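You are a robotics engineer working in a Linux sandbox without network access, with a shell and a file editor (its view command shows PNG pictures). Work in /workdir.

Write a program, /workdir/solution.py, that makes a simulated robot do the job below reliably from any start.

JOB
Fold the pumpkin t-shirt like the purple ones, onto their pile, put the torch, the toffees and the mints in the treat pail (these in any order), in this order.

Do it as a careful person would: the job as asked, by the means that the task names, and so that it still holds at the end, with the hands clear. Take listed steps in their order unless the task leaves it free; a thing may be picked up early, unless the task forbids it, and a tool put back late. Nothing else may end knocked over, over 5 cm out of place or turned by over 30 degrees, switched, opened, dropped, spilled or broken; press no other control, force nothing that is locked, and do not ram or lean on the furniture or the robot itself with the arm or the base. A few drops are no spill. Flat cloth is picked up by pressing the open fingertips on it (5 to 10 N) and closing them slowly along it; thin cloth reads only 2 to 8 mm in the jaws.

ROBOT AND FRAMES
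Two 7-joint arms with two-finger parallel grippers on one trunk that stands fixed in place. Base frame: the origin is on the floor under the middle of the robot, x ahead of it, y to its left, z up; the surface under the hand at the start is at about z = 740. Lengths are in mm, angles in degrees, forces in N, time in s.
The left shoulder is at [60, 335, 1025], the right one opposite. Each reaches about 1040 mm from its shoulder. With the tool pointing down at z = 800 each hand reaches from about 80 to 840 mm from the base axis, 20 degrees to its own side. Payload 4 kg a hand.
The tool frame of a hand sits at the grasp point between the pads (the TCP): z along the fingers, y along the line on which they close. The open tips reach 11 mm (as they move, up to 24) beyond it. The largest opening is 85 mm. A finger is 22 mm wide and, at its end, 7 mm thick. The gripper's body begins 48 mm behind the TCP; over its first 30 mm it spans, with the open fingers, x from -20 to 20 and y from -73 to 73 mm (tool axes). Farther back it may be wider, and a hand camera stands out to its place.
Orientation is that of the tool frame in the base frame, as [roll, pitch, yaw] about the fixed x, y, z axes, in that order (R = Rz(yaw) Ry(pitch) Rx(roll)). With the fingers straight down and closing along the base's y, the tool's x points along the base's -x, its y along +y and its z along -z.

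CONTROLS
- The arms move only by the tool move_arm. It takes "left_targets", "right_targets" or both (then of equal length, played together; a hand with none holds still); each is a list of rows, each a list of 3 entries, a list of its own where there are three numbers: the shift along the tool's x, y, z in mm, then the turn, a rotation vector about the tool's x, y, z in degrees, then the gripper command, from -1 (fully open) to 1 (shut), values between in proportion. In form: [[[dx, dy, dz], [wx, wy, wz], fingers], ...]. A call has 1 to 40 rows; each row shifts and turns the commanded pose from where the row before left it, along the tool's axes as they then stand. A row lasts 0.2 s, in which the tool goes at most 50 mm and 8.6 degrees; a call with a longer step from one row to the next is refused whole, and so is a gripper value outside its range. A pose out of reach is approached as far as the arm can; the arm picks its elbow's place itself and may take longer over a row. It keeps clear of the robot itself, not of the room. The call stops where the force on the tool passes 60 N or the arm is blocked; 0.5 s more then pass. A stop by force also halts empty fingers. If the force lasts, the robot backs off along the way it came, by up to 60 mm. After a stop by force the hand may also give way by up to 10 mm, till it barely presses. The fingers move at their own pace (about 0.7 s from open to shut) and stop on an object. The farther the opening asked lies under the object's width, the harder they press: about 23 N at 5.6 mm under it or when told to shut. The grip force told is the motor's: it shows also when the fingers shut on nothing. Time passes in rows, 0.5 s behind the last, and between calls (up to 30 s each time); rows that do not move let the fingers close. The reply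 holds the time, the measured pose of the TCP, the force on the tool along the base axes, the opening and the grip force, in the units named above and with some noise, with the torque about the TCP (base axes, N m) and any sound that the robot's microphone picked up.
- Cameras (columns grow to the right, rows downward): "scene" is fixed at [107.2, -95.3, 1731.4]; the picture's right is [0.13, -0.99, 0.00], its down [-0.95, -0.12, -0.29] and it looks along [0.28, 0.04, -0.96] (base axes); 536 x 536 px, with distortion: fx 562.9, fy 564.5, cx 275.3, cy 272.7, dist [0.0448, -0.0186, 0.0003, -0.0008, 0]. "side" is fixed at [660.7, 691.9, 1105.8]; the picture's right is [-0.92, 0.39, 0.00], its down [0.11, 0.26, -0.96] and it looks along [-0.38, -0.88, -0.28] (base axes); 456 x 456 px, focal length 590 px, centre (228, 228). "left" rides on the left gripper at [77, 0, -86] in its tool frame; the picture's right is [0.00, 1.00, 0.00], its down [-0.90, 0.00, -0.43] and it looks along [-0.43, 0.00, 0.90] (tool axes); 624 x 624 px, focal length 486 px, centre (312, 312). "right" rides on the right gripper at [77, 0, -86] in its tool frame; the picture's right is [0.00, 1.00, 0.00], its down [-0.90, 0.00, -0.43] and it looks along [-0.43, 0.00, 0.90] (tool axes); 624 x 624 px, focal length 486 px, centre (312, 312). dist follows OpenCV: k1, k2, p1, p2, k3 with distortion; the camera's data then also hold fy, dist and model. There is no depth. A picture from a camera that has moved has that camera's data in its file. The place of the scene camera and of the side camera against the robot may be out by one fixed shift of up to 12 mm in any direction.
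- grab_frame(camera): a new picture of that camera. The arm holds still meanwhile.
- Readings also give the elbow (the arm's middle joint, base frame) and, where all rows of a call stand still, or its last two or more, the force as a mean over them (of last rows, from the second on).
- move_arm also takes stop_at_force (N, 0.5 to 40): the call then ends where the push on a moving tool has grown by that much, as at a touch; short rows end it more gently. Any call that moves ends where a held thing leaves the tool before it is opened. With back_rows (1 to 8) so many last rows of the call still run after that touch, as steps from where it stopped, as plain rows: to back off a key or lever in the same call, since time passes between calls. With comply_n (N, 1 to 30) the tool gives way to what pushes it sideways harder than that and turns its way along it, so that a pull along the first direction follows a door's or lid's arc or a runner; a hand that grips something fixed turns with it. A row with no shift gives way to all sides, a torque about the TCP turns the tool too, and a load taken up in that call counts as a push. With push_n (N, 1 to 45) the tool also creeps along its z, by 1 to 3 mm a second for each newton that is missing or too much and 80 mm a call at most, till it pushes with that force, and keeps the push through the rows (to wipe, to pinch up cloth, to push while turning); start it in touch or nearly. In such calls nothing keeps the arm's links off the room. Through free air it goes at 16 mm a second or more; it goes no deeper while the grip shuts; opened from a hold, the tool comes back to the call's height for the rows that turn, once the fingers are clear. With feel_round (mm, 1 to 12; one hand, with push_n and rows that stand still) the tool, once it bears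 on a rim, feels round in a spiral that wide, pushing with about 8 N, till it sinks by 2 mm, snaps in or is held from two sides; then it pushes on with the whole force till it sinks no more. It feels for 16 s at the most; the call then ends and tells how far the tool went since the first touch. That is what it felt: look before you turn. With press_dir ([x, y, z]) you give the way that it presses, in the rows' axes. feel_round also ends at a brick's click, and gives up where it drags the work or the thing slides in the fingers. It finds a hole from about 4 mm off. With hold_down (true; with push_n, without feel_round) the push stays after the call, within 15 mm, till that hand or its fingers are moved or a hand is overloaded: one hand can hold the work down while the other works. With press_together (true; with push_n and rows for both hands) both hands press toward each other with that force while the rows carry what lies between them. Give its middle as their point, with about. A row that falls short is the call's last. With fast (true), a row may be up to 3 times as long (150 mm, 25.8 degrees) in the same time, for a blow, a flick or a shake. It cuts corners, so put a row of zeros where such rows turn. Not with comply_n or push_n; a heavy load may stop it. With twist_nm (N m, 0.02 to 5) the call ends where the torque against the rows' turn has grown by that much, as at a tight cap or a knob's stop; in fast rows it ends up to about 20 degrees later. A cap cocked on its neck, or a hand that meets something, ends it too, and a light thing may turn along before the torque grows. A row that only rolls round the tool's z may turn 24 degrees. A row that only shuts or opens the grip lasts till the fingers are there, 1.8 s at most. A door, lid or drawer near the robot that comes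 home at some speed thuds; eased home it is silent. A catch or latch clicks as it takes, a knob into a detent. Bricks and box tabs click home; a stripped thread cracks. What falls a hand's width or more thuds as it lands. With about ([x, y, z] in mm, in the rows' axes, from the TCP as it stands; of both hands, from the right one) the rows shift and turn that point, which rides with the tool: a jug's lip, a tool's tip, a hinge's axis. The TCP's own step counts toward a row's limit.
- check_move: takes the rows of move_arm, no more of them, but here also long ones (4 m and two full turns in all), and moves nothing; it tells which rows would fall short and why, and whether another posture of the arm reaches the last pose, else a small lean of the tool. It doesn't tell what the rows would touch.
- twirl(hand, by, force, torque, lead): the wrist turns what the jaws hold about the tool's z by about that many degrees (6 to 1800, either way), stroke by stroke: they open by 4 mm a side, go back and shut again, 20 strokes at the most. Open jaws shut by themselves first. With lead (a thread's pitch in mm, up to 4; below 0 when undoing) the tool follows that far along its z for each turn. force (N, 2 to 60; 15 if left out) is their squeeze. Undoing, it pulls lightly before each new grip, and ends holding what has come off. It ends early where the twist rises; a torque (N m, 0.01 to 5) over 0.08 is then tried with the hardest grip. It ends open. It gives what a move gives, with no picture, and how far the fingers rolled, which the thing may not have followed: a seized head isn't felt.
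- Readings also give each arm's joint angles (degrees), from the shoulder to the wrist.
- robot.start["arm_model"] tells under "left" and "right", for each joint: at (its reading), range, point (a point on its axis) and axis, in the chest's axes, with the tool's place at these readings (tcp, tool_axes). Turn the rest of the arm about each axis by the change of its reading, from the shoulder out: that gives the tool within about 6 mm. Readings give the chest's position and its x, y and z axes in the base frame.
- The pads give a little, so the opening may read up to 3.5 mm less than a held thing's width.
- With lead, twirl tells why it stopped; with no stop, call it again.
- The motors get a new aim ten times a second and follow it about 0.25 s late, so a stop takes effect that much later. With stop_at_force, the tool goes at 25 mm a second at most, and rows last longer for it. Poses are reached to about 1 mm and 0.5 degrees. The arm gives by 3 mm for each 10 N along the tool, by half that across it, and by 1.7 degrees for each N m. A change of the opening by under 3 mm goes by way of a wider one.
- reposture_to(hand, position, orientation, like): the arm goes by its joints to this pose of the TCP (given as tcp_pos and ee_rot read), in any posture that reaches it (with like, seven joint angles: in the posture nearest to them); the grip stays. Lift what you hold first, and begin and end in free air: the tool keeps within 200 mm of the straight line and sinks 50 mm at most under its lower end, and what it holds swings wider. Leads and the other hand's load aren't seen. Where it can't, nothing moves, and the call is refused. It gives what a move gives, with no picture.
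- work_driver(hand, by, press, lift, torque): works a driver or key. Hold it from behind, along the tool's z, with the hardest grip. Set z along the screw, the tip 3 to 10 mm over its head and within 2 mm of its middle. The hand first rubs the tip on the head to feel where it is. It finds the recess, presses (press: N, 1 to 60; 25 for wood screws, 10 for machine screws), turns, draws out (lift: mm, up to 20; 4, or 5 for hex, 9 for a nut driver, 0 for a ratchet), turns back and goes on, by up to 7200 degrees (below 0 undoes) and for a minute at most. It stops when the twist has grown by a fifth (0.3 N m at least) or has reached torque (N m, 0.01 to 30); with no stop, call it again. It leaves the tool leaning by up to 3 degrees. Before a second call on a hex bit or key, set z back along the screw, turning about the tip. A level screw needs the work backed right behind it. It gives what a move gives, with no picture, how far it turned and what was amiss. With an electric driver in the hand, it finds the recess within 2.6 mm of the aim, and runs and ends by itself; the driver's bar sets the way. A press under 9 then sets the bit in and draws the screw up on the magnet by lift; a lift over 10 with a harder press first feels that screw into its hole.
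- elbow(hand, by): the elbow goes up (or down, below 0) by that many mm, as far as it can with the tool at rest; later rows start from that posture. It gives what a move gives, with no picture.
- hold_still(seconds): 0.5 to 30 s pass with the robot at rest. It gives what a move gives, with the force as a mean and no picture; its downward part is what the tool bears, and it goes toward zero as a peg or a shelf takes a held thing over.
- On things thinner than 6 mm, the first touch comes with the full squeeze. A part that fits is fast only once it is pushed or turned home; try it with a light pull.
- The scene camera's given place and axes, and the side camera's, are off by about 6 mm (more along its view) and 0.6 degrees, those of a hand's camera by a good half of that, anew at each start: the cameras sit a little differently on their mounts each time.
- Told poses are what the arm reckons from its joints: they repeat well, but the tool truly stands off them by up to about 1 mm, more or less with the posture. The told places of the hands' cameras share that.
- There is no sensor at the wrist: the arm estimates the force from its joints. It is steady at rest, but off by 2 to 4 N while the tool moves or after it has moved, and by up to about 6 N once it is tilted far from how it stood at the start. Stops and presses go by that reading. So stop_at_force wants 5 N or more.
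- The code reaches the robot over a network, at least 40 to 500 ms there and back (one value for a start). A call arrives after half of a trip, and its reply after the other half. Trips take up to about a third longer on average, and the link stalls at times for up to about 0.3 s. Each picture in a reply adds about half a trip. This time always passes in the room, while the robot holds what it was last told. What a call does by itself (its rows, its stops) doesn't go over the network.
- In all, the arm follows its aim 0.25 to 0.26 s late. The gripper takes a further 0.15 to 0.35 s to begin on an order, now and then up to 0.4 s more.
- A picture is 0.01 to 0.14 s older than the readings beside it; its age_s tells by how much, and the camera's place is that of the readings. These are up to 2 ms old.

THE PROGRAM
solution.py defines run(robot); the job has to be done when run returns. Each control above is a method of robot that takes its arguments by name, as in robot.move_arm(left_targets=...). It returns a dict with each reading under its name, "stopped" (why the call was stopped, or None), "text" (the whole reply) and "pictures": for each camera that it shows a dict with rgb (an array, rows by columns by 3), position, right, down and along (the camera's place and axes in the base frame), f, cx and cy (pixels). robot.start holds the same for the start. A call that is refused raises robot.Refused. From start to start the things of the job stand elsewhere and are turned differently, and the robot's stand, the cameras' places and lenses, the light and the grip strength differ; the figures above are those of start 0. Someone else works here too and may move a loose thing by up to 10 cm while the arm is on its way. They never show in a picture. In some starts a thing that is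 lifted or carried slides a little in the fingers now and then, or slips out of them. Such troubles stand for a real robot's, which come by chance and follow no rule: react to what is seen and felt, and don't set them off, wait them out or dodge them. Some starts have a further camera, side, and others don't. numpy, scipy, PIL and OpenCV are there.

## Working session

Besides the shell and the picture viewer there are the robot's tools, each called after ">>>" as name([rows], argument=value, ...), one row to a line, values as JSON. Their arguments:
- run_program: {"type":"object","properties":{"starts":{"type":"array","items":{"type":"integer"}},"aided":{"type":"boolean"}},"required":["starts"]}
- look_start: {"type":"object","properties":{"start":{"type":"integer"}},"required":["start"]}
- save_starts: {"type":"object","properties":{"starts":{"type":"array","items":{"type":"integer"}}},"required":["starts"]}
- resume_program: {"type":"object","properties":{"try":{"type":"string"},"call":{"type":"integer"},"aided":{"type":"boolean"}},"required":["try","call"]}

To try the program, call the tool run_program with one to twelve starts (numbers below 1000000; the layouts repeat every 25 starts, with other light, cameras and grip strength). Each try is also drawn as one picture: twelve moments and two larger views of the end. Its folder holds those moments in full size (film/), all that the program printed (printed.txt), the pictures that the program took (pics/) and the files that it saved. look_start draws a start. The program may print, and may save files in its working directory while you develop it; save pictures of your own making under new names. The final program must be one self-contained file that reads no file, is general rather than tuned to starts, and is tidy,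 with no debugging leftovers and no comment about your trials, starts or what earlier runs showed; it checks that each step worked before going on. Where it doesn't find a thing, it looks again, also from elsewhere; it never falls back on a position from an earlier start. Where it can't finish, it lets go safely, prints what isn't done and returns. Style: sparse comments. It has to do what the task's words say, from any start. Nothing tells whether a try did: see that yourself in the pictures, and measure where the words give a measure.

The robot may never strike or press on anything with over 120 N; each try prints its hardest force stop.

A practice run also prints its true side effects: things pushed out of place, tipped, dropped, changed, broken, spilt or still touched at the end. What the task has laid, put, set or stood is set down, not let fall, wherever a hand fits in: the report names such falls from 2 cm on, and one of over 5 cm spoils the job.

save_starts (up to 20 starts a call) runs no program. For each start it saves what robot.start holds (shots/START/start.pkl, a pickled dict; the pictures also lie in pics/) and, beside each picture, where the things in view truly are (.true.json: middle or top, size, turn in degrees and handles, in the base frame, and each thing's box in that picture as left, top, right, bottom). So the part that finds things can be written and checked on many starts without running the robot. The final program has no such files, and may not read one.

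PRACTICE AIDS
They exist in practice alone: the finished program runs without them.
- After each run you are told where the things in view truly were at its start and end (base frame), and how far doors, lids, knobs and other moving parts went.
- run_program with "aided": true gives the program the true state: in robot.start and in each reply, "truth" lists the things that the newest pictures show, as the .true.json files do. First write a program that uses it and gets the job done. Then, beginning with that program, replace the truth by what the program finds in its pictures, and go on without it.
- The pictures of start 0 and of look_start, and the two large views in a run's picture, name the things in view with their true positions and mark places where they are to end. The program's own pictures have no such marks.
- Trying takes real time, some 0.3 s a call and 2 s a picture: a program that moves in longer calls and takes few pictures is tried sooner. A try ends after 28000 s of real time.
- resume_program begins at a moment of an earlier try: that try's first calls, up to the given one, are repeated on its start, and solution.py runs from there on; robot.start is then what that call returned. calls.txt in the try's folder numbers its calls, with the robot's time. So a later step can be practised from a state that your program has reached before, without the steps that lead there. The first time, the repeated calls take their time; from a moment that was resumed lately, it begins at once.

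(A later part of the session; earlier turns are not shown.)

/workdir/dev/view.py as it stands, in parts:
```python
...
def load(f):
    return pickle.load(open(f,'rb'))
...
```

```bash
cd /workdir; cat dev/p2_vision.py dev/dbg.py dev/ecommon.py dev/e6.py; cat dev/sheet.py dev/view.py
```

```text
# ---------------------------------------------------------------- pictures

TABLE = 740.0


def project(pic, points):
    d = np.asarray(points, float) - pic["position"]
    depth = np.maximum(d @ pic["along"], 1e-3)
    x, y = d @ pic["right"] / depth, d @ pic["down"] / depth
    if pic.get("dist") is not None:
        k1, k2, p1, p2, k3 = pic["dist"]
        r2 = np.minimum(x * x + y * y, 1.5)
        gain = 1 + r2 * (k1 + r2 * (k2 + r2 * k3))
        x, y = (x * gain + 2 * p1 * x * y * (r2 < 1.5) + p2 * (r2 + 2 * x * x) * (r2 < 1.5),
                y * gain + 2 * p2 * x * y * (r2 < 1.5) + p1 * (r2 + 2 * y * y) * (r2 < 1.5))
    return np.stack([pic["f"] * x + pic["cx"], pic.get("fy", pic["f"]) * y + pic["cy"]], -1)


def on_level(pic, pixels, z):
    """Where the rays through these pixels meet the level z."""
    pixels = np.asarray(pixels, float).reshape(-1, 1, 2)
    lens = np.array([[pic["f"], 0, pic["cx"]], [0, pic.get("fy", pic["f"]), pic["cy"]], [0, 0, 1]], float)
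    dist = pic.get("dist")
    flat = cv2.undistortPoints(pixels, lens, None if dist is None else np.asarray(dist, float))[:, 0]
    rays = flat[:, :1] * pic["right"] + flat[:, 1:] * pic["down"] + pic["along"]
    return (pic["position"] + rays * ((z - pic["position"][2]) / np.minimum(rays[:, 2:], -1e-3)))[:, :2]


def tidy(mask, size=3):
    return cv2.morphologyEx(mask.astype(np.uint8), cv2.MORPH_OPEN, np.ones((size, size), np.uint8)) > 0


def colours(pic):
    """Masks of the picture by colour, judged against the wood so that the light cancels out."""
    if "masks" in pic:
        return pic["masks"]
    rgb = cv2.GaussianBlur(pic["rgb"].astype(np.float32), (0, 0), 0.8)
    red, green, blue = np.moveaxis(np.log(rgb + 4), -1, 0)
    a, b, lit = red - green, green - blue, rgb.max(-1)
    woody = (a > 0.04) & (a < 0.37) & (b > 0.2) & (b < 0.55) & (lit > 70) & (lit < 250)
    a0, b0 = (np.median(a[woody]), np.median(b[woody])) if woody.mean() > 0.01 else (0.22, 0.37)
    a, b = a - a0, b - b0
    masks = {
        "wood": (a > -0.13) & (a < 0.1) & (b > -0.2) & (b < 0.2) & (lit > 50),
        "shirt": (a + 0.3 * np.clip(b, -0.1, 0.4) > 0.19) & (a > 0.06) & (b > -0.08) & (b > 0.45 * a - 0.22) & (lit > 45),
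        "pile": (b < -0.6) & (a > -0.14) & (a < 0.45) & (lit > 35),
        "pail": (a < -0.42) & (b > -0.05) & (lit > 25),
        "torch": (a < 0.03) & (a > -0.32) & (b > 0.36) & (lit > 70),
        "toffees": (a < -0.33) & (b < -0.58) & (lit > 45),
        "mints": (a > 0.3) & (b < 0.45 * a - 0.32) & (b > -0.62) & (lit > 60),
    }
    pic["masks"] = {name: tidy(m, 2 if name in ("mints", "toffees") else 3) for name, m in masks.items()}
    pic["masks"]["dark"] = lit < 0.55 * np.median(lit[woody]) if woody.any() else lit < 80
    return pic["masks"]


def blobs(mask, least=30):
    """The connected patches of a mask, largest first."""
    count, labels, stats, _ = cv2.connectedComponentsWithStats(mask.astype(np.uint8))
    order = sorted(range(1, count), key=lambda i: -stats[i, cv2.CC_STAT_AREA])
    return [labels == i for i in order[:8] if stats[i, cv2.CC_STAT_AREA] >= least]


def contour(mask):
    found, _ = cv2.findContours(mask.astype(np.uint8), cv2.RETR_EXTERNAL, cv2.CHAIN_APPROX_NONE)
    return max(found, key=cv2.contourArea)[:, 0].astype(float)


def shirt_mask(pic):
    patches = blobs(cv2.morphologyEx(colours(pic)["shirt"].astype(np.uint8), cv2.MORPH_CLOSE, np.ones((5, 5), np.uint8)), 400)
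    return ndimage.binary_fill_holes(patches[0]) if patches else None


import time, pickle
JOINTS = True
_LOG = open("log.txt", "w")
def note(*a):
    print(*a, file=_LOG, flush=True)
_T0 = time.time(); _N = [0]
def log(b, tag=""):
    s = b.state
    out = []
    for h in HANDS:
        m = b.measured(h)
        out.append(f"{h[0]}:{np.round(m.tip).astype(int).tolist()} y{m.yaw:.0f} l{np.round(m.lean).astype(int).tolist()} F{s[h+'_wrist_force']} g{s[h+'_finger_gap']}" + (f" j{np.round(s[h+'_joint angles']).astype(int).tolist()}".replace(", ", ",") if JOINTS else ""))
    extra = [l for l in s["text"].split("\n") if "out of reach" in l or "stopped" in l or "sound" in l or "clear" in l]
    note(f"[{s['clock']:.1f} {time.time()-_T0:.0f}s] {tag}", *out, *[e[:220] for e in extra])
def truth(b, name="pumpkin t-shirt"):
    for t in b.state.get("truth") or []:
        if t["name"] == name and "centre" in t:
            return t
def tr(b):
    t = truth(b)
    if t: note("   truth", np.array(t["own_corners"] + [t["neck"]], int).tolist(), t["lies_open"], t["top_z"])
_picture = Body.picture
def _saved(self, camera):
    p = _picture(self, camera)
    _N[0] += 1
    with open(f"v{_N[0]:02d}_{camera}.pkl", "wb") as f:
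        pickle.dump({"pic": p, "s": {k: v for k, v in self.state.items() if k != "pictures"}}, f)
    tr(self)
    return p
Body.picture = _saved
_move = Body.move
def _logged(self, *a, **k):
    r = _move(self, *a, **k)
    log(self)
    return r
Body.move = _logged
import os, re
START = int(re.search(r"start(\d+)", os.getcwd()).group(1)) if re.search(r"start(\d+)", os.getcwd()) else -1
def pinch(b, at, opening=40.0, press=2.0, hover=50, slow=1):
    over = {h: p.but(gap=opening).moved(0, 0, hover) for h, p in at.items()}
    near = {h: p.but(gap=opening).moved(0, 0, 8) for h, p in at.items()}
    g = lambda gap: {h: p.but(gap=gap).moved(0, 0, -press + tip_reach(gap) - TIP) for h, p in at.items()}
    return b.move(over, near, {**g(opening), "rows": 2}, {**g(0), "rows": slow}, g(0))
def release(b, hands=HANDS, gap=30.0, up=70):
    return b.move({h: b.aim[h].but(gap=gap) for h in hands}, {h: b.aim[h].but(gap=gap).moved(0, 0, up) for h in hands})
def overview(b, x, y, z=1150):
    b.move({"left": pose((400, 450, 950), 0, (10, 0), 85), "right": pose((x - 30, y, z), 0, (26, 0), 85)})
    pic = b.picture("right")
    m = shirt_mask(pic)
    return on_level(pic, contour(m), 742)
def view_pose(hand, target, height, yaw=0.0, least=14.0, row=12.0):
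    for tilt in np.arange(least, 60, 2.0):
        lean = unit(yaw) * tilt
        p = pose((0, 0, 0), yaw, lean, 85)
        cam = p.tcp() + p.rot().apply([77, 0, -86])
        ahead = height * math.tan(math.radians(tilt - 25.5 + row))
        p = p.but(tip=vec(vec(target[:2]) - unit(yaw) * ahead, 740 + height) - cam)
        if slack(hand, p) > 8:
            return p
PARK = {"left": pose((520, 520, 920), 0, (5, 0), 40), "right": pose((520, -560, 920), 0, (5, 0), 40)}
def overview(b, x, y, height=560):
    b.move({"left": PARK["left"], "right": view_pose("right", (x, y), height)})
    pic = b.picture("right")
    return on_level(pic, contour(shirt_mask(pic)), 742)
def stage1(b, yc, x0, Brel=(68, -78), back=100, opening=40):
    t = truth(b); c = vec(t["centre"][:2]); oc = np.array(t["own_corners"])
    th = heading(oc[3] - oc[2]) - 121.6
    loc = lambda x, y: c + x * unit(th) + y * unit(th + 90)
    b.move({h: b.aim[h].but(yaw=0.0) for h in HANDS})
    at = {"left": reaching("left", vec(loc(-49, 89), 742.5), th - 44, way=th - 44, least=20),
          "right": reaching("right", vec(loc(*Brel), 741), th, way=th)}
    b.move({h: p.moved(0, 0, 150).but(gap=40.0) for h, p in at.items()})
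    pinch(b, at, opening=opening)
    both = lambda x, half, z, lean: {h: pose((x, yc + SIDE[h] * half, z), 0, (lean, 0)) for h in HANDS}
    H = 195
    b.move({h: b.aim[h].moved(0, 0, 80) for h in HANDS}, both(x0 + 200, H + 10, 1090, 30), both(x0 + 120, H, 1070, 30),
           both(x0 + 400, H, 840, 20), both(x0 + 400 - back, H, 750, 10), step=45)
    release(b)
def run(robot):
    V = START // 25
    b = Body(robot)
    yc = -90; x0 = 270
    stage1(b, yc, x0, [(68, -78), (72, -86), (60, -70), (78, -84)][V % 4])
    o = overview(b, x0 + 280, yc)
    neck = vec(truth(b)["neck"][:2])
    w = [82, 100, 115, 128, 82, 100, 115, 128][V]
    endlean = 15 if V < 4 else 40
    at = {}
    for h in HANDS:
        near = o[abs(o[:, 1] - (neck[1] + SIDE[h] * w)) < 3]
        p = near[np.argmax(near[:, 0])] - vec(6, 0)
        at[h] = reaching(h, vec(p, 742.5), -SIDE[h] * 75, way=-SIDE[h] * 75, least=25)
    b.move({h: p.moved(0, 0, 100).but(gap=35.0) for h, p in at.items()})
    pinch(b, at, opening=35)
    both = lambda x, z, lean: {h: pose((x, yc + SIDE[h] * (w - 1), z), -SIDE[h] * 80, (lean, -SIDE[h] * 22)) for h in HANDS}
    b.move({h: b.aim[h].moved(0, 0, 80) for h in HANDS}, both(x0 + 480, 1170, 40))
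    b.picture("side")
    b.move(both(x0 + 420, 1130, 38), both(x0 + 110, 800, endlean), both(x0 + 40, 752, endlean), step=45)
    release(b)
    overview(b, x0 + 240, yc)
import sys; sys.path.insert(0,'/workdir/dev')
from view import *
run=sys.argv[1]; size=int(sys.argv[2]); cols=int(sys.argv[3]); sel=sys.argv[4] if len(sys.argv)>4 else ':'; half=int(sys.argv[5]) if len(sys.argv)>5 else 270
ims=[];lab=[]
for r in sorted(glob.glob(f'/workdir/runs/{run}*'),key=lambda r:int(r.split('start')[-1])):
    fs=sorted(glob.glob(r+'/v*pkl'))
    if ',' in sel: fs=[fs[i] if -len(fs)<=i<len(fs) else None for i in eval(sel)]
    else: fs=eval('fs['+sel+']')
    for f in fs:
        if f is None: ims.append(np.zeros((9,9,3),np.uint8)); lab.append(''); continue
        d=load(f); lab.append(r.split('start')[-1]+' '+os.path.basename(f)[1:3]); t=truth(d)
        if ('right' in f or 'left' in f) and t and half:
            c=np.array(t['corners']).mean(0)
            ims.append(oview(d,c[0],c[1],half,size=size,grid=0 if size<450 else 50,z=742 if t['centre'][2]<775 else 795))
        else: ims.append(d['pic']['rgb'][...,::-1])
cv2.imwrite('/workdir/viz/m.png',mont(ims,cols,size,lab))
import sys,glob,pickle,os
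sys.path.insert(0,'/workdir/dev')
from mont import *; from ortho import *
def load(f):
    return pickle.load(open(f,'rb'))
def truth(d,name='pumpkin t-shirt'):
    for t in d['s'].get('truth') or []:
        if t['name']==name and 'centre' in t: return t
def oview(d,cx,cy,half=200,z=742,res=None,size=600,grid=50,marks=True):
    res=res or 2*half/size
    o=ortho(d['pic'],cx-half,cx+half,cy-half,cy+half,z,res)[:size,:size,::-1].copy()
    px=lambda x,y:(int(round((cy+half-y)/res)),int(round((cx+half-x)/res)))
    if grid:
      for x in range(int((cx-half)//grid+1)*grid,int(cx+half),grid):
        for y in range(int((cy-half)//grid+1)*grid,int(cy+half),grid):
            cv2.drawMarker(o,px(x,y),(255,255,255),cv2.MARKER_CROSS,5,1)
        cv2.putText(o,str(x),(0,px(x,0)[1]+4),0,0.38,(0,0,0),1)
      for y in range(int((cy-half)//grid+1)*grid,int(cy+half),grid):
        cv2.putText(o,str(y),(px(0,y)[0]-14,size-4),0,0.38,(0,0,0),1)
    t=truth(d)
    if t and marks:
        for i,c in enumerate(t['own_corners']+[t['neck']]):
            cv2.circle(o,px(c[0],c[1]),4,(255,0,0),1); cv2.putText(o,str(i),px(c[0],c[1]),0,0.5,(255,0,0),1)
    return o
def views(run): return sorted(glob.glob(f'/workdir/runs/{run}*/v*.pkl'))
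if __name__=='__main__':
    fs=views(sys.argv[1])
    if len(sys.argv)>2: fs=eval('fs['+sys.argv[2]+']')
    size=int(sys.argv[3]) if len(sys.argv)>3 else 460
    cv2.imwrite('/workdir/viz/m.png',mont([load(f)['pic']['rgb'][...,::-1] for f in fs],min(len(fs),max(1,1500//size)),size,[os.path.basename(f)[:-4] for f in fs]))
```

```bash
cd /workdir; cat viz/info.txt | head -150; ls runs | head -80
```

```text
0 ['scene', 'right', 'left', 'side'] [ 107.2  -95.3 1731.4] (536, 536, 3) 563 (624, 624, 3)
     pumpkin t-shirt [573.0, -347.0, 775.0] None None None 0.21 858.0
     torch [402.0, 203.0, 782.0] [40.0, 40.0, 85.0] 5.0 0 None None
     toffees [498.0, 200.0, 755.0] [48.0, 48.0, 30.0] -78.0 0 None None
     mints [336.0, 12.0, 752.0] [55.0, 36.0, 24.0] 129.0 0 None None
     treat pail [551.0, -10.0, 790.0] [150.0, 146.0, 100.0] 165.0 0 None None
1 ['scene', 'right', 'left', 'side'] [ 546.4 -114.  1694.7] (536, 536, 3) 553 (624, 624, 3)
     pumpkin t-shirt [569.0, -141.0, 775.0] None None None 0.21 858.0
     torch [417.0, 285.0, 782.0] [40.0, 40.0, 85.0] -63.0 0 None None
     toffees [424.0, -3.0, 755.0] [48.0, 48.0, 30.0] 31.0 0 None None
     mints [440.0, 135.0, 752.0] [55.0, 36.0, 24.0] 91.0 0 None None
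     treat pail [701.0, 123.0, 790.0] [150.0, 146.0, 100.0] -81.0 0 None None
2 ['scene', 'right', 'left', 'side'] [ 523.3 -235.5 1696.1] (536, 536, 3) 567 (624, 624, 3)
     pumpkin t-shirt [625.0, -214.0, 775.0] None None None 0.21 858.0
     torch [572.0, 39.0, 782.0] [40.0, 40.0, 85.0] 42.0 0 None None
     toffees [543.0, 297.0, 755.0] [48.0, 48.0, 30.0] -171.0 0 None None
     mints [639.0, 216.0, 752.0] [55.0, 36.0, 24.0] -67.0 0 None None
     treat pail [716.0, 56.0, 790.0] [150.0, 146.0, 100.0] -118.0 0 None None
3 ['scene', 'right', 'left', 'side'] [ 489.   220.6 1757.9] (536, 536, 3) 517 (624, 624, 3)
     pumpkin t-shirt [605.0, 165.0, 775.0] None None None 0.21 858.0
     torch [495.0, 284.0, 782.0] [40.0, 40.0, 85.0] 105.0 0 None None
     toffees [436.0, 688.0, 755.0] [48.0, 48.0, 30.0] 118.0 0 None None
     mints [516.0, 381.0, 752.0] [55.0, 36.0, 24.0] -92.0 0 None None
     treat pail [700.0, 426.0, 790.0] [150.0, 146.0, 100.0] -107.0 0 None None
4 ['scene', 'right', 'left', 'side'] [ 444.7  -40.1 1725.8] (536, 536, 3) 469 (624, 624, 3)
     pumpkin t-shirt [671.0, -103.0, 775.0] None None None 0.2 858.0
     torch [504.0, 169.0, 782.0] [40.0, 40.0, 85.0] -8.0 0 None None
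     toffees [606.0, 313.0, 755.0] [48.0, 48.0, 30.0] 124.0 0 None None
     mints [464.0, 253.0, 752.0] [55.0, 36.0, 24.0] 56.0 0 None None
     treat pail [663.0, 135.0, 790.0] [150.0, 146.0, 100.0] 25.0 0 None None
5 ['scene', 'right', 'left', 'side'] [ 714.7  114.1 1704.7] (536, 536, 3) 444 (624, 624, 3)
     pumpkin t-shirt [728.0, -419.0, 775.0] None None None 0.21 858.0
     torch [489.0, -286.0, 782.0] [40.0, 40.0, 85.0] -123.0 0 None None
     toffees [541.0, 82.0, 755.0] [48.0, 48.0, 30.0] -176.0 0 None None
     mints [504.0, -146.0, 752.0] [55.0, 36.0, 24.0] 150.0 0 None None
     treat pail [694.0, -152.0, 790.0] [150.0, 146.0, 100.0] -92.0 0 None None
6 ['scene', 'right', 'left', 'side'] [ 753.8  381.4 1726. ] (536, 536, 3) 531 (624, 624, 3)
     pumpkin t-shirt [561.0, 68.0, 775.0] None None None 0.21 858.0
     torch [564.0, 581.0, 782.0] [40.0, 40.0, 85.0] 26.0 0 None None
     toffees [520.0, 297.0, 755.0] [48.0, 48.0, 30.0] -96.0 0 None None
     mints [473.0, 512.0, 752.0] [55.0, 36.0, 24.0] -8.0 0 None None
     treat pail [722.0, 448.0, 790.0] [150.0, 146.0, 100.0] -107.0 0 None None
7 ['scene', 'right', 'left', 'side'] [ 262.2 -150.2 1683.3] (536, 536, 3) 549 (624, 624, 3)
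     pumpkin t-shirt [547.0, -256.0, 775.0] None None None 0.2 858.0
     torch [328.0, 178.0, 782.0] [40.0, 40.0, 85.0] 152.0 0 None None
     toffees [431.0, 145.0, 755.0] [48.0, 48.0, 30.0] 169.0 0 None None
     mints [520.0, 10.0, 752.0] [55.0, 36.0, 24.0] 24.0 0 None None
     treat pail [628.0, 197.0, 790.0] [150.0, 146.0, 100.0] -98.0 0 None None
8 ['scene', 'right', 'left', 'side'] [ 518.5 -170.9 2004.1] (536, 536, 3) 723 (624, 624, 3)
     pumpkin t-shirt [503.0, -121.0, 775.0] None None None 0.21 858.0
     torch [258.0, 202.0, 782.0] [40.0, 40.0, 85.0] 54.0 0 None None
     toffees [423.0, 314.0, 755.0] [48.0, 48.0, 30.0] 164.0 0 None None
     mints [354.0, 158.0, 752.0] [55.0, 36.0, 24.0] -36.0 0 None None
     treat pail [575.0, 238.0, 790.0] [150.0, 146.0, 100.0] -56.0 0 None None
9 ['scene', 'right', 'left', 'side'] [ 420.6   79.7 1720.8] (536, 536, 3) 432 (624, 624, 3)
     pumpkin t-shirt [607.0, -246.0, 775.0] None None None 0.2 858.0
     torch [438.0, 146.0, 782.0] [40.0, 40.0, 85.0] -3.0 0 None None
     toffees [471.0, 284.0, 755.0] [48.0, 48.0, 30.0] 118.0 0 None None
     mints [474.0, -47.0, 752.0] [55.0, 36.0, 24.0] -127.0 0 None None
     treat pail [689.0, 166.0, 790.0] [150.0, 146.0, 100.0] -126.0 0 None None
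10 ['scene', 'right', 'left', 'side'] [ 166.1 -142.1 1704. ] (536, 536, 3) 465 (624, 624, 3)
     pumpkin t-shirt [495.0, -272.0, 775.0] None None None 0.2 858.0
     torch [430.0, 91.0, 782.0] [40.0, 40.0, 85.0] -24.0 0 None None
     toffees [335.0, 144.0, 755.0] [48.0, 48.0, 30.0] 133.0 0 None None
     mints [431.0, 10.0, 752.0] [55.0, 36.0, 24.0] 124.0 0 None None
     treat pail [594.0, 55.0, 790.0] [150.0, 146.0, 100.0] -111.0 0 None None
11 ['scene', 'right', 'left', 'side'] [ 598.2 -167.3 1640.2] (536, 536, 3) 623 (624, 624, 3)
     pumpkin t-shirt [474.0, -386.0, 775.0] None None None 0.21 858.0
     torch [362.0, 15.0, 782.0] [40.0, 40.0, 85.0] -15.0 0 None None
     toffees [521.0, -9.0, 755.0] [48.0, 48.0, 30.0] 25.0 0 None None
     mints [280.0, -99.0, 752.0] [55.0, 36.0, 24.0] 177.0 0 None None
     treat pail [441.0, -157.0, 790.0] [150.0, 146.0, 100.0] 89.0 0 None None
12 ['scene', 'right', 'left', 'side'] [ 543.9 -284.1 2050.5] (536, 536, 3) 723 (624, 624, 3)
     pumpkin t-shirt [525.0, -101.0, 775.0] None None None 0.2 858.0
     torch [456.0, 258.0, 782.0] [40.0, 40.0, 85.0] -146.0 0 None None
     toffees [478.0, 109.0, 755.0] [48.0, 48.0, 30.0] -47.0 0 None None
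     mints [333.0, 272.0, 752.0] [55.0, 36.0, 24.0] 173.0 0 None None
     treat pail [632.0, 262.0, 790.0] [150.0, 146.0, 100.0] -90.0 0 None None
13 ['scene', 'right', 'left', 'side'] [ 223.8   69.  1711.3] (536, 536, 3) 515 (624, 624, 3)
     pumpkin t-shirt [490.0, -112.0, 775.0] None None None 0.21 858.0
     torch [410.0, 369.0, 782.0] [40.0, 40.0, 85.0] 76.0 0 None None
     toffees [530.0, 187.0, 755.0] [48.0, 48.0, 30.0] 92.0 0 None None
     mints [479.0, 263.0, 752.0] [55.0, 36.0, 24.0] 111.0 0 None None
     treat pail [687.0, 107.0, 790.0] [150.0, 146.0, 100.0] -66.0 0 None None
14 ['scene', 'right', 'left', 'side'] [ 609.5 -295.9 2025.9] (536, 536, 3) 723 (624, 624, 3)
     pumpkin t-shirt [518.0, -270.0, 775.0] None None None 0.21 858.0
     torch [435.0, -54.0, 782.0] [40.0, 40.0, 85.0] 67.0 0 None None
     toffees [477.0, 26.0, 755.0] [48.0, 48.0, 30.0] -39.0 0 None None
     mints [385.0, 116.0, 752.0] [55.0, 36.0, 24.0] 84.0 0 None None
     treat pail [636.0, 90.0, 790.0] [150.0, 146.0, 100.0] -123.0 0 None None
15 ['scene', 'right', 'left', 'side'] [ 220.5  -81.6 1713.4] (536, 536, 3) 473 (624, 624, 3)
     pumpkin t-shirt [447.0, -162.0, 775.0] None None None 0.21 858.0
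     torch [426.0, 267.0, 782.0] [40.0, 40.0, 85.0] 34.0 0 None None
     toffees [259.0, 266.0, 755.0] [48.0, 48.0, 30.0] 4.0 0 None None
     mints [405.0, 182.0, 752.0] [55.0, 36.0, 24.0] 35.0 0 None None
     treat pail [590.0, 123.0, 790.0] [150.0, 146.0, 100.0] -88.0 0 None None
16 ['scene', 'right', 'left', 'side'] [ 582.   302.2 1718.6] (536, 536, 3) 495 (624, 624, 3)
     pumpkin t-shirt [609.0, 61.0, 775.0] None None None 0.21 858.0
     torch [466.0, 293.0, 782.0] [40.0, 40.0, 85.0] 150.0 0 None None
     toffees [471.0, 569.0, 755.0] [48.0, 48.0, 30.0] -51.0 0 None None
     mints [422.0, 399.0, 752.0] [55.0, 36.0, 24.0] -5.0 0 None None
     treat pail [679.0, 364.0, 790.0] [150.0, 146.0, 100.0] -68.0 0 None None
17 ['scene', 'right', 'left', 'side'] [ 147.2   65.4 1719.2] (536, 536, 3) 510 (624, 624, 3)
     pumpkin t-shirt [483.0, -316.0, 775.0] None None None 0.2 858.0
     torch [334.0, 109.0, 782.0] [40.0, 40.0, 85.0] 77.0 0 None None
     toffees [328.0, -103.0, 755.0] [48.0, 48.0, 30.0] 131.0 0 None None
     mints [294.0, 229.0, 752.0] [55.0, 36.0, 24.0] 103.0 0 None None
     treat pail [516.0, 137.0, 790.0] [150.0, 146.0, 100.0] 168.0 0 None None
18 ['scene', 'right', 'left', 'side'] [ 632.1  -16.6 1750.4] (536, 536, 3) 497 (624, 624, 3)
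     pumpkin t-shirt [681.0, -328.0, 775.0] None None None 0.21 858.0
     torch [575.0, -60.0, 782.0] [40.0, 40.0, 85.0] -26.0 0 None None
     toffees [670.0, 298.0, 755.0] [48.0, 48.0, 30.0] 96.0 0 None None
     mints [554.0, 16.0, 752.0] [55.0, 36.0, 24.0] 162.0 0 None None
19 ['scene', 'right', 'left', 'side'] [ 636.   115.1 1665.3] (536, 536, 3) 514 (624, 624, 3)
     pumpkin t-shirt [481.0, -249.0, 775.0] None None None 0.21 858.0
     torch [398.0, 120.0, 782.0] [40.0, 40.0, 85.0] -162.0 0 None None
     toffees [401.0, -13.0, 755.0] [48.0, 48.0, 30.0] 36.0 0 None None
     mints [504.0, 219.0, 752.0] [55.0, 36.0, 24.0] 142.0 0 None None
     treat pail [563.0, 83.0, 790.0] [150.0, 146.0, 100.0] -77.0 0 None None
20 ['scene', 'right', 'left', 'side'] [ 722.4  -38.4 1682.8] (536, 536, 3) 468 (624, 624, 3)
     pumpkin t-shirt [486.0, -110.0, 775.0] None None None 0.2 858.0
     torch [511.0, 321.0, 782.0] [40.0, 40.0, 85.0] 6.0 0 None None
     toffees [376.0, 207.0, 755.0] [48.0, 48.0, 30.0] -98.0 0 None None
     mints [481.0, 400.0, 752.0] [55.0, 36.0, 24.0] 78.0 0 None None
     treat pail [701.0, 324.0, 790.0] [150.0, 146.0, 100.0] -126.0 0 None None
21 ['scene', 'right', 'left', 'side'] [ 709.4  -10.2 1731. ] (536, 536, 3) 561 (624, 624, 3)
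     pumpkin t-shirt [745.0, -250.0, 775.0] None None None 0.21 858.0
     torch [633.0, 242.0, 782.0] [40.0, 40.0, 85.0] 92.0 0 None None
     toffees [480.0, -45.0, 755.0] [48.0, 48.0, 30.0] 141.0 0 None None
     mints [506.0, 105.0, 752.0] [55.0, 36.0, 24.0] -98.0 0 None None
     treat pail [676.0, 71.0, 790.0] [150.0, 146.0, 100.0] 10.0 0 None None
22 ['scene', 'right', 'left', 'side'] [ 500.4 -115.  1718.8] (536, 536, 3) 511 (624, 624, 3)
     pumpkin t-shirt [549.0, -196.0, 775.0] None None None 0.21 858.0
     torch [510.0, -10.0, 782.0] [40.0, 40.0, 85.0] -98.0 0 None None
     toffees [421.0, -10.0, 755.0] [48.0, 48.0, 30.0] 64.0 0 None None
     mints [502.0, 222.0, 752.0] [55.0, 36.0, 24.0] 10.0 0 None None
     treat pail [716.0, 82.0, 790.0] [150.0, 146.0, 100.0] -127.0 0 None None
23 ['scene', 'right', 'left', 'side'] [  99.2  225.5 1680.3] (536, 536, 3) 535 (624, 624, 3)
     pumpkin t-shirt [503.0, -95.0, 775.0] None None None 0.21 858.0
     torch [466.0, 386.0, 782.0] [40.0, 40.0, 85.0] 19.0 0 None None
     toffees [369.0, -11.0, 755.0] [48.0, 48.0, 30.0] 162.0 0 None None
     mints [298.0, 40.0, 752.0] [55.0, 36.0, 24.0] -83.0 0 None None
     treat pail [619.0, 184.0, 790.0] [150.0, 146.0, 100.0] -56.0 0 None None
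24 ['scene', 'right', 'left', 'side'] [ 282.4  111.7 1718. ] (536, 536, 3) 544 (624, 624, 3)
     pumpkin t-shirt [534.0, -132.0, 775.0] None None None 0.2 858.0
     torch [376.0, 107.0, 782.0] [40.0, 40.0, 85.0] -176.0 0 None None
     toffees [284.0, 20.0, 755.0] [48.0, 48.0, 30.0] -132.0 0 None None
     mints [338.0, 227.0, 752.0] [55.0, 36.0, 24.0] -75.0 0 None None
     treat pail [580.0, 106.0, 790.0] [150.0, 146.0, 100.0] -107.0 0 None None
002_start1
004_start23
005_start1
006_start1
007_start20
007_start8
008_start20
009_start120
009_start145
009_start170
009_start195
009_start20
009_start45
009_start70
009_start95
010_start120
010_start145
010_start170
010_start195
010_start20
010_start45
010_start70
010_start95
```

```bash
cd /workdir; python3 dev/sheet.py 010 370 4 "[0,-1]"; cat runs/010_start95/log.txt; ls runs/010_start95 runs/010_start95/film; cat shots/20/pics/000_scene.true.json | head -120
```

```text
[3.6 3s]  l:[497, 414, 1045] y-0 l[0, 0] F[0.7, -1.2, 0.4] g85.2 j[-52,37,-78,78,37,92,-21] r:[376, 0, 1048] y-0 l[0, 0] F[-0.1, -0.4, 0.4] g85.2 j[89,33,76,79,-32,92,-16]
[7.0 8s]  l:[443, -18, 892] y-48 l[13, -15] F[1.7, 0.2, 0.9] g40.4 j[-2,42,-69,106,60,49,-44] r:[557, -198, 893] y-4 l[0, 0] F[0.9, 0.8, -1.1] g39.6 j[49,46,64,85,-42,75,15]
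[9.4 22s]  l:[442, -20, 745] y-48 l[13, -15] F[-1.1, -1.6, 10.7] g4.4 j[8,53,-50,114,89,33,-70] r:[557, -198, 743] y-4 l[0, 0] F[1.1, 0.4, 3.9] g2.4 j[45,58,55,93,-54,59,24]
[16.4 125s]  l:[570, 105, 750] y-0 l[10, 0] F[1.1, -0.6, 1.2] g4.4 j[-1,57,-48,92,62,51,-73] r:[570, -285, 751] y-0 l[10, 0] F[0.9, 1.2, -0.8] g2.4 j[39,52,54,106,-64,45,48]
[18.6 153s]  l:[570, 105, 821] y-0 l[10, 0] F[1.2, 0.6, 1.0] g30.4 j[-3,52,-54,90,56,59,-68] r:[570, -285, 821] y0 l[10, 0] F[0.6, 0.5, 0.0] g30.4 j[43,47,62,103,-55,52,42]
[21.6 158s]  l:[520, 520, 920] y0 l[5, 0] F[1.8, -1.0, 0.6] g40.0 j[-62,46,-70,89,45,72,-14] r:[497, -89, 1175] y-0 l[14, 0] F[1.2, 0.7, -0.7] g85.2 j[76,31,86,61,-32,98,-5]
   truth [[386, 52, 742], [379, -239, 746], [568, -274, 747], [574, 119, 741], [682, -83, 742]] 0.67 776.0
[25.4 166s]  l:[652, 43, 842] y-75 l[6, -24] F[0.5, 0.2, 1.2] g34.8 j[-14,71,-78,73,58,61,22] r:[662, -208, 843] y75 l[7, 24] F[1.5, 0.1, 0.1] g34.8 j[19,50,40,78,-60,70,111]
[28.3 200s]  l:[653, 41, 747] y-75 l[7, -25] F[-1.5, -1.0, 10.0] g2.0 j[-14,78,-72,76,65,52,21] r:[662, -207, 747] y75 l[6, 24] F[-1.2, -0.1, 9.1] g2.0 j[18,59,37,81,-67,63,119]
[31.0 253s]  l:[750, 36, 1169] y-80 l[40, -22] F[2.2, -1.2, 0.2] g2.0 j[-10,47,-82,58,67,63,27] r:[751, -216, 1171] y80 l[40, 22] F[1.2, 2.4, -1.4] g2.0 j[28,28,51,69,-57,62,106]
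   truth [[751, 54, 774], [743, -237, 771], [770, -301, 1085], [804, 68, 1103], [803, -96, 1149]] 0.15 1175.0
[34.9 314s]  l:[345, 37, 775] y-80 l[15, -22] F[0.4, -0.1, 1.2] g2.0 j[-4,56,-68,139,115,47,-68] r:[380, -216, 800] y80 l[15, 22] F[1.3, 1.7, -0.6] g2.0 j[20,26,30,145,-94,36,176] right hand out of reach, approached as far as the arm can: row 13 (row 13: joint 4, 7 at its end (1 is at the shoulder); short by 41.0 mm and 0.0 degrees)
[36.9 341s]  l:[345, 37, 846] y-80 l[15, -22] F[0.4, -0.7, 1.3] g30.0 j[-10,39,-72,135,92,33,-51] r:[379, -217, 870] y80 l[15, 22] F[-0.8, 0.7, -1.0] g30.0 j[28,11,36,140,-62,34,140]
[41.8 347s]  l:[521, 520, 919] y-0 l[5, 0] F[0.6, -0.6, -0.3] g40.0 j[-62,47,-72,89,47,73,-15] r:[458, -91, 1175] y-0 l[14, 0] F[0.5, 0.7, -1.4] g85.2 j[66,14,41,67,-3,90,-27]
   truth [[705, 66, 743], [718, -244, 744], [421, -312, 753], [411, 22, 755], [303, -100, 742]] 0.92 769.0
runs/010_start95:
calls.txt
film
film.png
log.txt
pics
printed.txt
solution.py
v01_right.pkl
v02_side.pkl
v03_right.pkl

runs/010_start95/film:
00_0s.png
01_7s.png
02_7s.png
03_16s.png
04_22s.png
05_22s.png
06_28s.png
07_28s.png
08_35s.png
09_42s.png
10_42s.png
11_42s.png
{"time_s": 0.0, "things": [{"name": "pumpkin t-shirt", "centre": [486.0, -110.0, 775.0], "corners": [[404.0, -146.0, 742.0], [555.0, -204.0, 751.0], [581.0, -46.0, 741.0], [432.0, -9.0, 742.0]], "top_z": 858.0, "own_corners": [[442.0, -121.0, 743.0], [483.0, -123.0, 741.0], [541.0, -176.0, 741.0], [454.0, -11.0, 741.0]], "lies_open": 0.2, "neck": [537.0, -89.0, 746.0], "box": [149, 333, 249, 452]}, {"name": "torch", "centre": [511.0, 321.0, 782.0], "size": [40.0, 40.0, 85.0], "yaw": 6.0, "tilt": 0, "foot_top_z": [740.0, 825.0], "box": [372, 276, 397, 306]}, {"name": "treat pail", "top": [701.0, 324.0, 744.0],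 "size": [89.0, 89.0], "yaw": -126.0}, {"name": "toffees", "centre": [376.0, 207.0, 755.0], "size": [48.0, 48.0, 30.0], "yaw": -98.0, "tilt": 0, "foot_top_z": [740.0, 770.0], "box": [292, 257, 315, 282]}, {"name": "mints", "centre": [481.0, 400.0, 752.0], "size": [55.0, 36.0, 24.0], "yaw": 78.0, "tilt": 0, "foot_top_z": [740.0, 764.0], "box": [388, 253, 421, 279]}, {"name": "treat pail", "centre": [701.0, 324.0, 790.0], "size": [150.0, 146.0, 100.0], "yaw": -126.0, "tilt": 0, "foot_top_z": [740.0, 840.0], "box": [408, 322, 501, 407]}]}
```

View /workdir/viz/m.png

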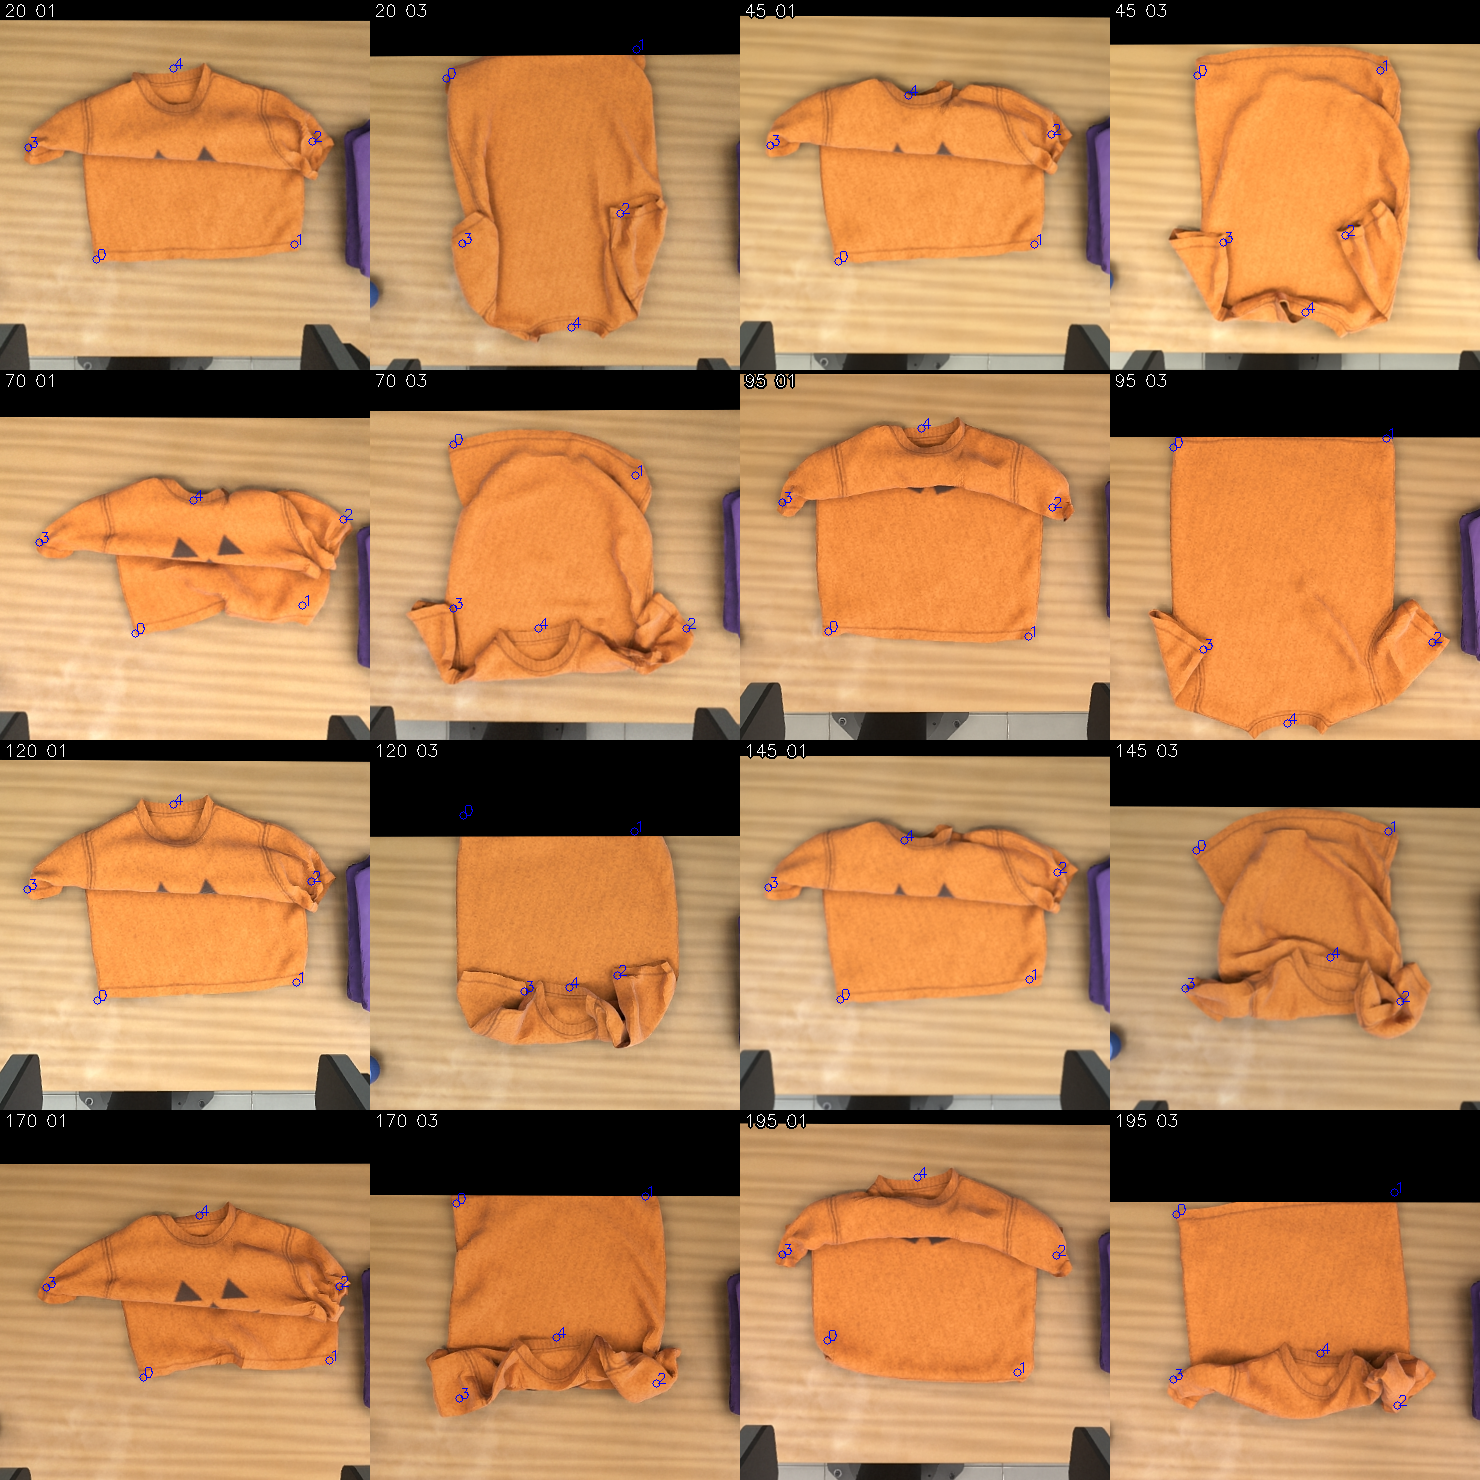

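```bash
cd /workdir; python3 - <<'E'
import pickle,json,glob,numpy as np
s=pickle.load(open('shots/20/start.pkl','rb'))
print([k for k in s])
for h in ('left','right'):
    print(h); m=s['arm_model'][h]
    print(json.dumps(m)[:1500])
for i in range(25):
    s=pickle.load(open(f'shots/{i}/start.pkl','rb'))
    pile=[t for f in glob.glob(f'shots/{i}/pics/*.true.json') for t in json.load(open(f))['things'] if 'folded' in t['name']]
    print(i,np.round(s['left_joint angles']).astype(int).tolist(),np.round(s['right_joint angles']).astype(int).tolist(),np.round(s['left_tcp_pos']).astype(int).tolist(),np.round(s['right_tcp_pos']).astype(int).tolist(), sorted({tuple(t['centre']) for t in pile if 'centre' in t},key=lambda c:-c[2])[:1])
E
cat runs/010_start95/calls.txt | cut -c1-200
```

```text
['stopped', 'text', 'clock', 'left_tcp_pos', 'left_ee_rot', 'left_wrist_force', 'left_ft_torque', 'left_finger_gap', 'left_grasp_force', 'left_joint angles', 'left_elbow', 'right_tcp_pos', 'right_ee_rot', 'right_wrist_force', 'right_ft_torque', 'right_finger_gap', 'right_grasp_force', 'right_joint angles', 'right_elbow', 'chest position', 'chest axes', 'pictures', 'arm_model']
left
{"at": [26.09, 11.51, 52.75, 87.08, -9.16, 85.98, -153.15], "range": [[-175.0, 175.0], [-126.0, 126.0], [-175.0, 175.0], [2.0, 145.0], [-175.0, 175.0], [-117.0, 117.0], [-175.0, 175.0]], "point": [[60.0, 330.0, -128.4], [62.4, 334.8, 0.0], [102.9, 322.1, 206.2], [143.3, 298.0, 411.3], [331.7, 385.9, 395.5], [426.2, 433.3, 388.0], [426.2, 433.1, 220.6]], "axis": [[0.0, 0.0, -1.0], [0.4398, 0.8981, 0.0], [0.1791, -0.0877, 0.9799], [-0.4343, 0.8867, 0.1588], [0.8907, 0.449, -0.0707], [-0.4501, 0.893, -0.0001], [-0.0005, -0.0003, -1.0]], "slides": [false, false, false, false, false, false, false], "tcp": [426.1, 433.1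, 78.5], "tool_axes": [[-1.0, 0.0017, 0.0005], [0.0017, 1.0, -0.0003], [-0.0005, -0.0003, -1.0]]}
right
{"at": [46.09, 19.83, 0.65, 78.93, -0.24, 81.14, 134.52], "range": [[-175.0, 175.0], [-126.0, 126.0], [-175.0, 175.0], [2.0, 145.0], [-175.0, 175.0], [-117.0, 117.0], [-175.0, 175.0]], "point": [[60.0, -330.0, -128.4], [63.9, -333.7, 0.0], [118.0, -286.7, 197.9], [162.9, -230.9, 395.8], [302.9, -79.6, 364.0], [376.2, -4.9, 347.9], [376.3, -4.5, 180.5]], "axis": [[0.0, 0.0, 1.0], [-0.7204, 0.6936, 0.0], [-0.2353, -0.2444, -0.9407], [-0.713, 0.7012, -0.0038], [-0.6934, -0.7043, 0.1522], [-0.7125, 0.7016, 0.0004], [-0.001, -0.0016, 1.0]], "slides": [false, false, false, false, false, false, false], "tcp": [376.4, -4.3, 38.4], "tool_axes": [[-1.0, 0.0006, -0.001], [0.0006, 1.0, 0.0016], [0.001, 0.0016, -1.0]]}
0 [-3, 12, -30, 87, 6, 83, 153] [-21, 29, -57, 80, 24, 84, 144] [418, 192, 1090] [496, -221, 1056] []
1 [-1, 12, -29, 85, 6, 84, 152] [-24, 32, -63, 82, 28, 83, 141] [421, 185, 1096] [495, -224, 1042] []
2 [139, -36, 93, 83, 36, 94, 137] [-19, 31, -55, 83, 25, 79, 143] [477, 261, 1085] [499, -214, 1021] []
3 [-1, 31, 47, 77, -23, 81, -133] [48, 22, -1, 69, 0, 89, 132] [499, 564, 1022] [376, 23, 1099] []
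4 [-18, 22, -42, 83, 15, 80, 155] [8, 22, -32, 82, 11, 79, 140] [484, 246, 1054] [446, -113, 1050] []
5 [22, 24, -17, 73, 7, 84, 141] [25, 29, 60, 79, -25, 86, -146] [455, 68, 1072] [520, -417, 1052] []
6 [-16, 26, 27, 81, -12, 76, -137] [51, 28, 0, 80, 0, 73, 130] [462, 594, 1016] [373, 53, 996] []
7 [3, 12, -24, 82, 5, 87, 153] [-8, 31, -47, 74, 22, 84, 142] [423, 183, 1110] [516, -170, 1044] []
8 [-51, 34, -93, 83, 34, 97, 142] [37, 18, -8, 90, 3, 72, 135] [439, 321, 1112] [374, -37, 1020] []
9 [-15, 24, -39, 86, 15, 75, 154] [-4, 31, -41, 76, 20, 80, 143] [488, 238, 1023] [519, -163, 1027] []
10 [4, 16, -30, 78, 8, 88, 147] [-21, 32, -58, 84, 27, 80, 142] [435, 150, 1109] [497, -220, 1023] []
11 [40, 20, -7, 83, 2, 77, 133] [42, 12, 63, 88, -11, 87, -158] [376, 11, 1042] [432, -382, 1106] []
12 [130, -32, 76, 89, 31, 98, 128] [34, 17, -11, 88, 3, 76, 135] [393, 239, 1125] [374, -49, 1041] []
13 [127, -42, 78, 91, 41, 97, 133] [3, 33, -36, 71, 19, 82, 142] [444, 316, 1075] [528, -127, 1027] []
14 [8, 16, -23, 86, 7, 79, 148] [-13, 16, -47, 80, 11, 89, 146] [434, 149, 1060] [422, -182, 1117] []
15 [-33, 27, -54, 82, 22, 82, 159] [15, 21, -23, 73, 8, 88, 143] [501, 321, 1049] [448, -102, 1100] []
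16 [15, 7, 40, 86, -4, 89, -155] [51, 23, 4, 74, -2, 83, 132] [404, 447, 1125] [375, 31, 1063] []
17 [-9, 25, -36, 84, 15, 75, 152] [-26, 32, -63, 86, 29, 79, 141] [498, 217, 1020] [491, -233, 1019] []
18 [3, 14, -28, 81, 7, 86, 150] [-8, 18, -46, 82, 13, 85, 143] [429, 167, 1103] [430, -161, 1092] []
19 [-2, 22, -26, 79, 10, 81, 157] [-15, 15, -48, 87, 11, 83, 147] [500, 214, 1059] [419, -189, 1086] []
20 [26, 12, 53, 87, -9, 86, -153] [46, 20, 1, 79, 0, 81, 134] [426, 433, 1104] [376, -4, 1063] []
21 [-14, 27, -46, 80, 19, 81, 148] [-5, 18, -41, 84, 12, 83, 144] [500, 213, 1048] [432, -158, 1081] []
22 [-1, 32, -40, 73, 20, 82, 142] [-4, 18, -40, 82, 11, 84, 144] [523, 146, 1030] [432, -158, 1089] []
23 [-43, 32, -78, 90, 31, 84, 143] [-5, 19, -42, 84, 12, 83, 143] [459, 292, 1045] [433, -154, 1077] []
24 [-19, 22, -42, 86, 14, 78, 156] [8, 20, -31, 79, 10, 84, 142] [479, 257, 1042] [444, -120, 1080] []
1 3.6 s move_arm
2 7.0 s move_arm
3 9.4 s move_arm
4 16.4 s move_arm
5 18.6 s move_arm
6 21.6 s move_arm
7 21.8 s grab_frame
8 25.4 s move_arm
9 28.3 s move_arm
10 31.0 s move_arm
11 31.2 s grab_frame
12 34.9 s move_arm
13 36.9 s move_arm
14 41.8 s move_arm
15 42.0 s grab_frame
```

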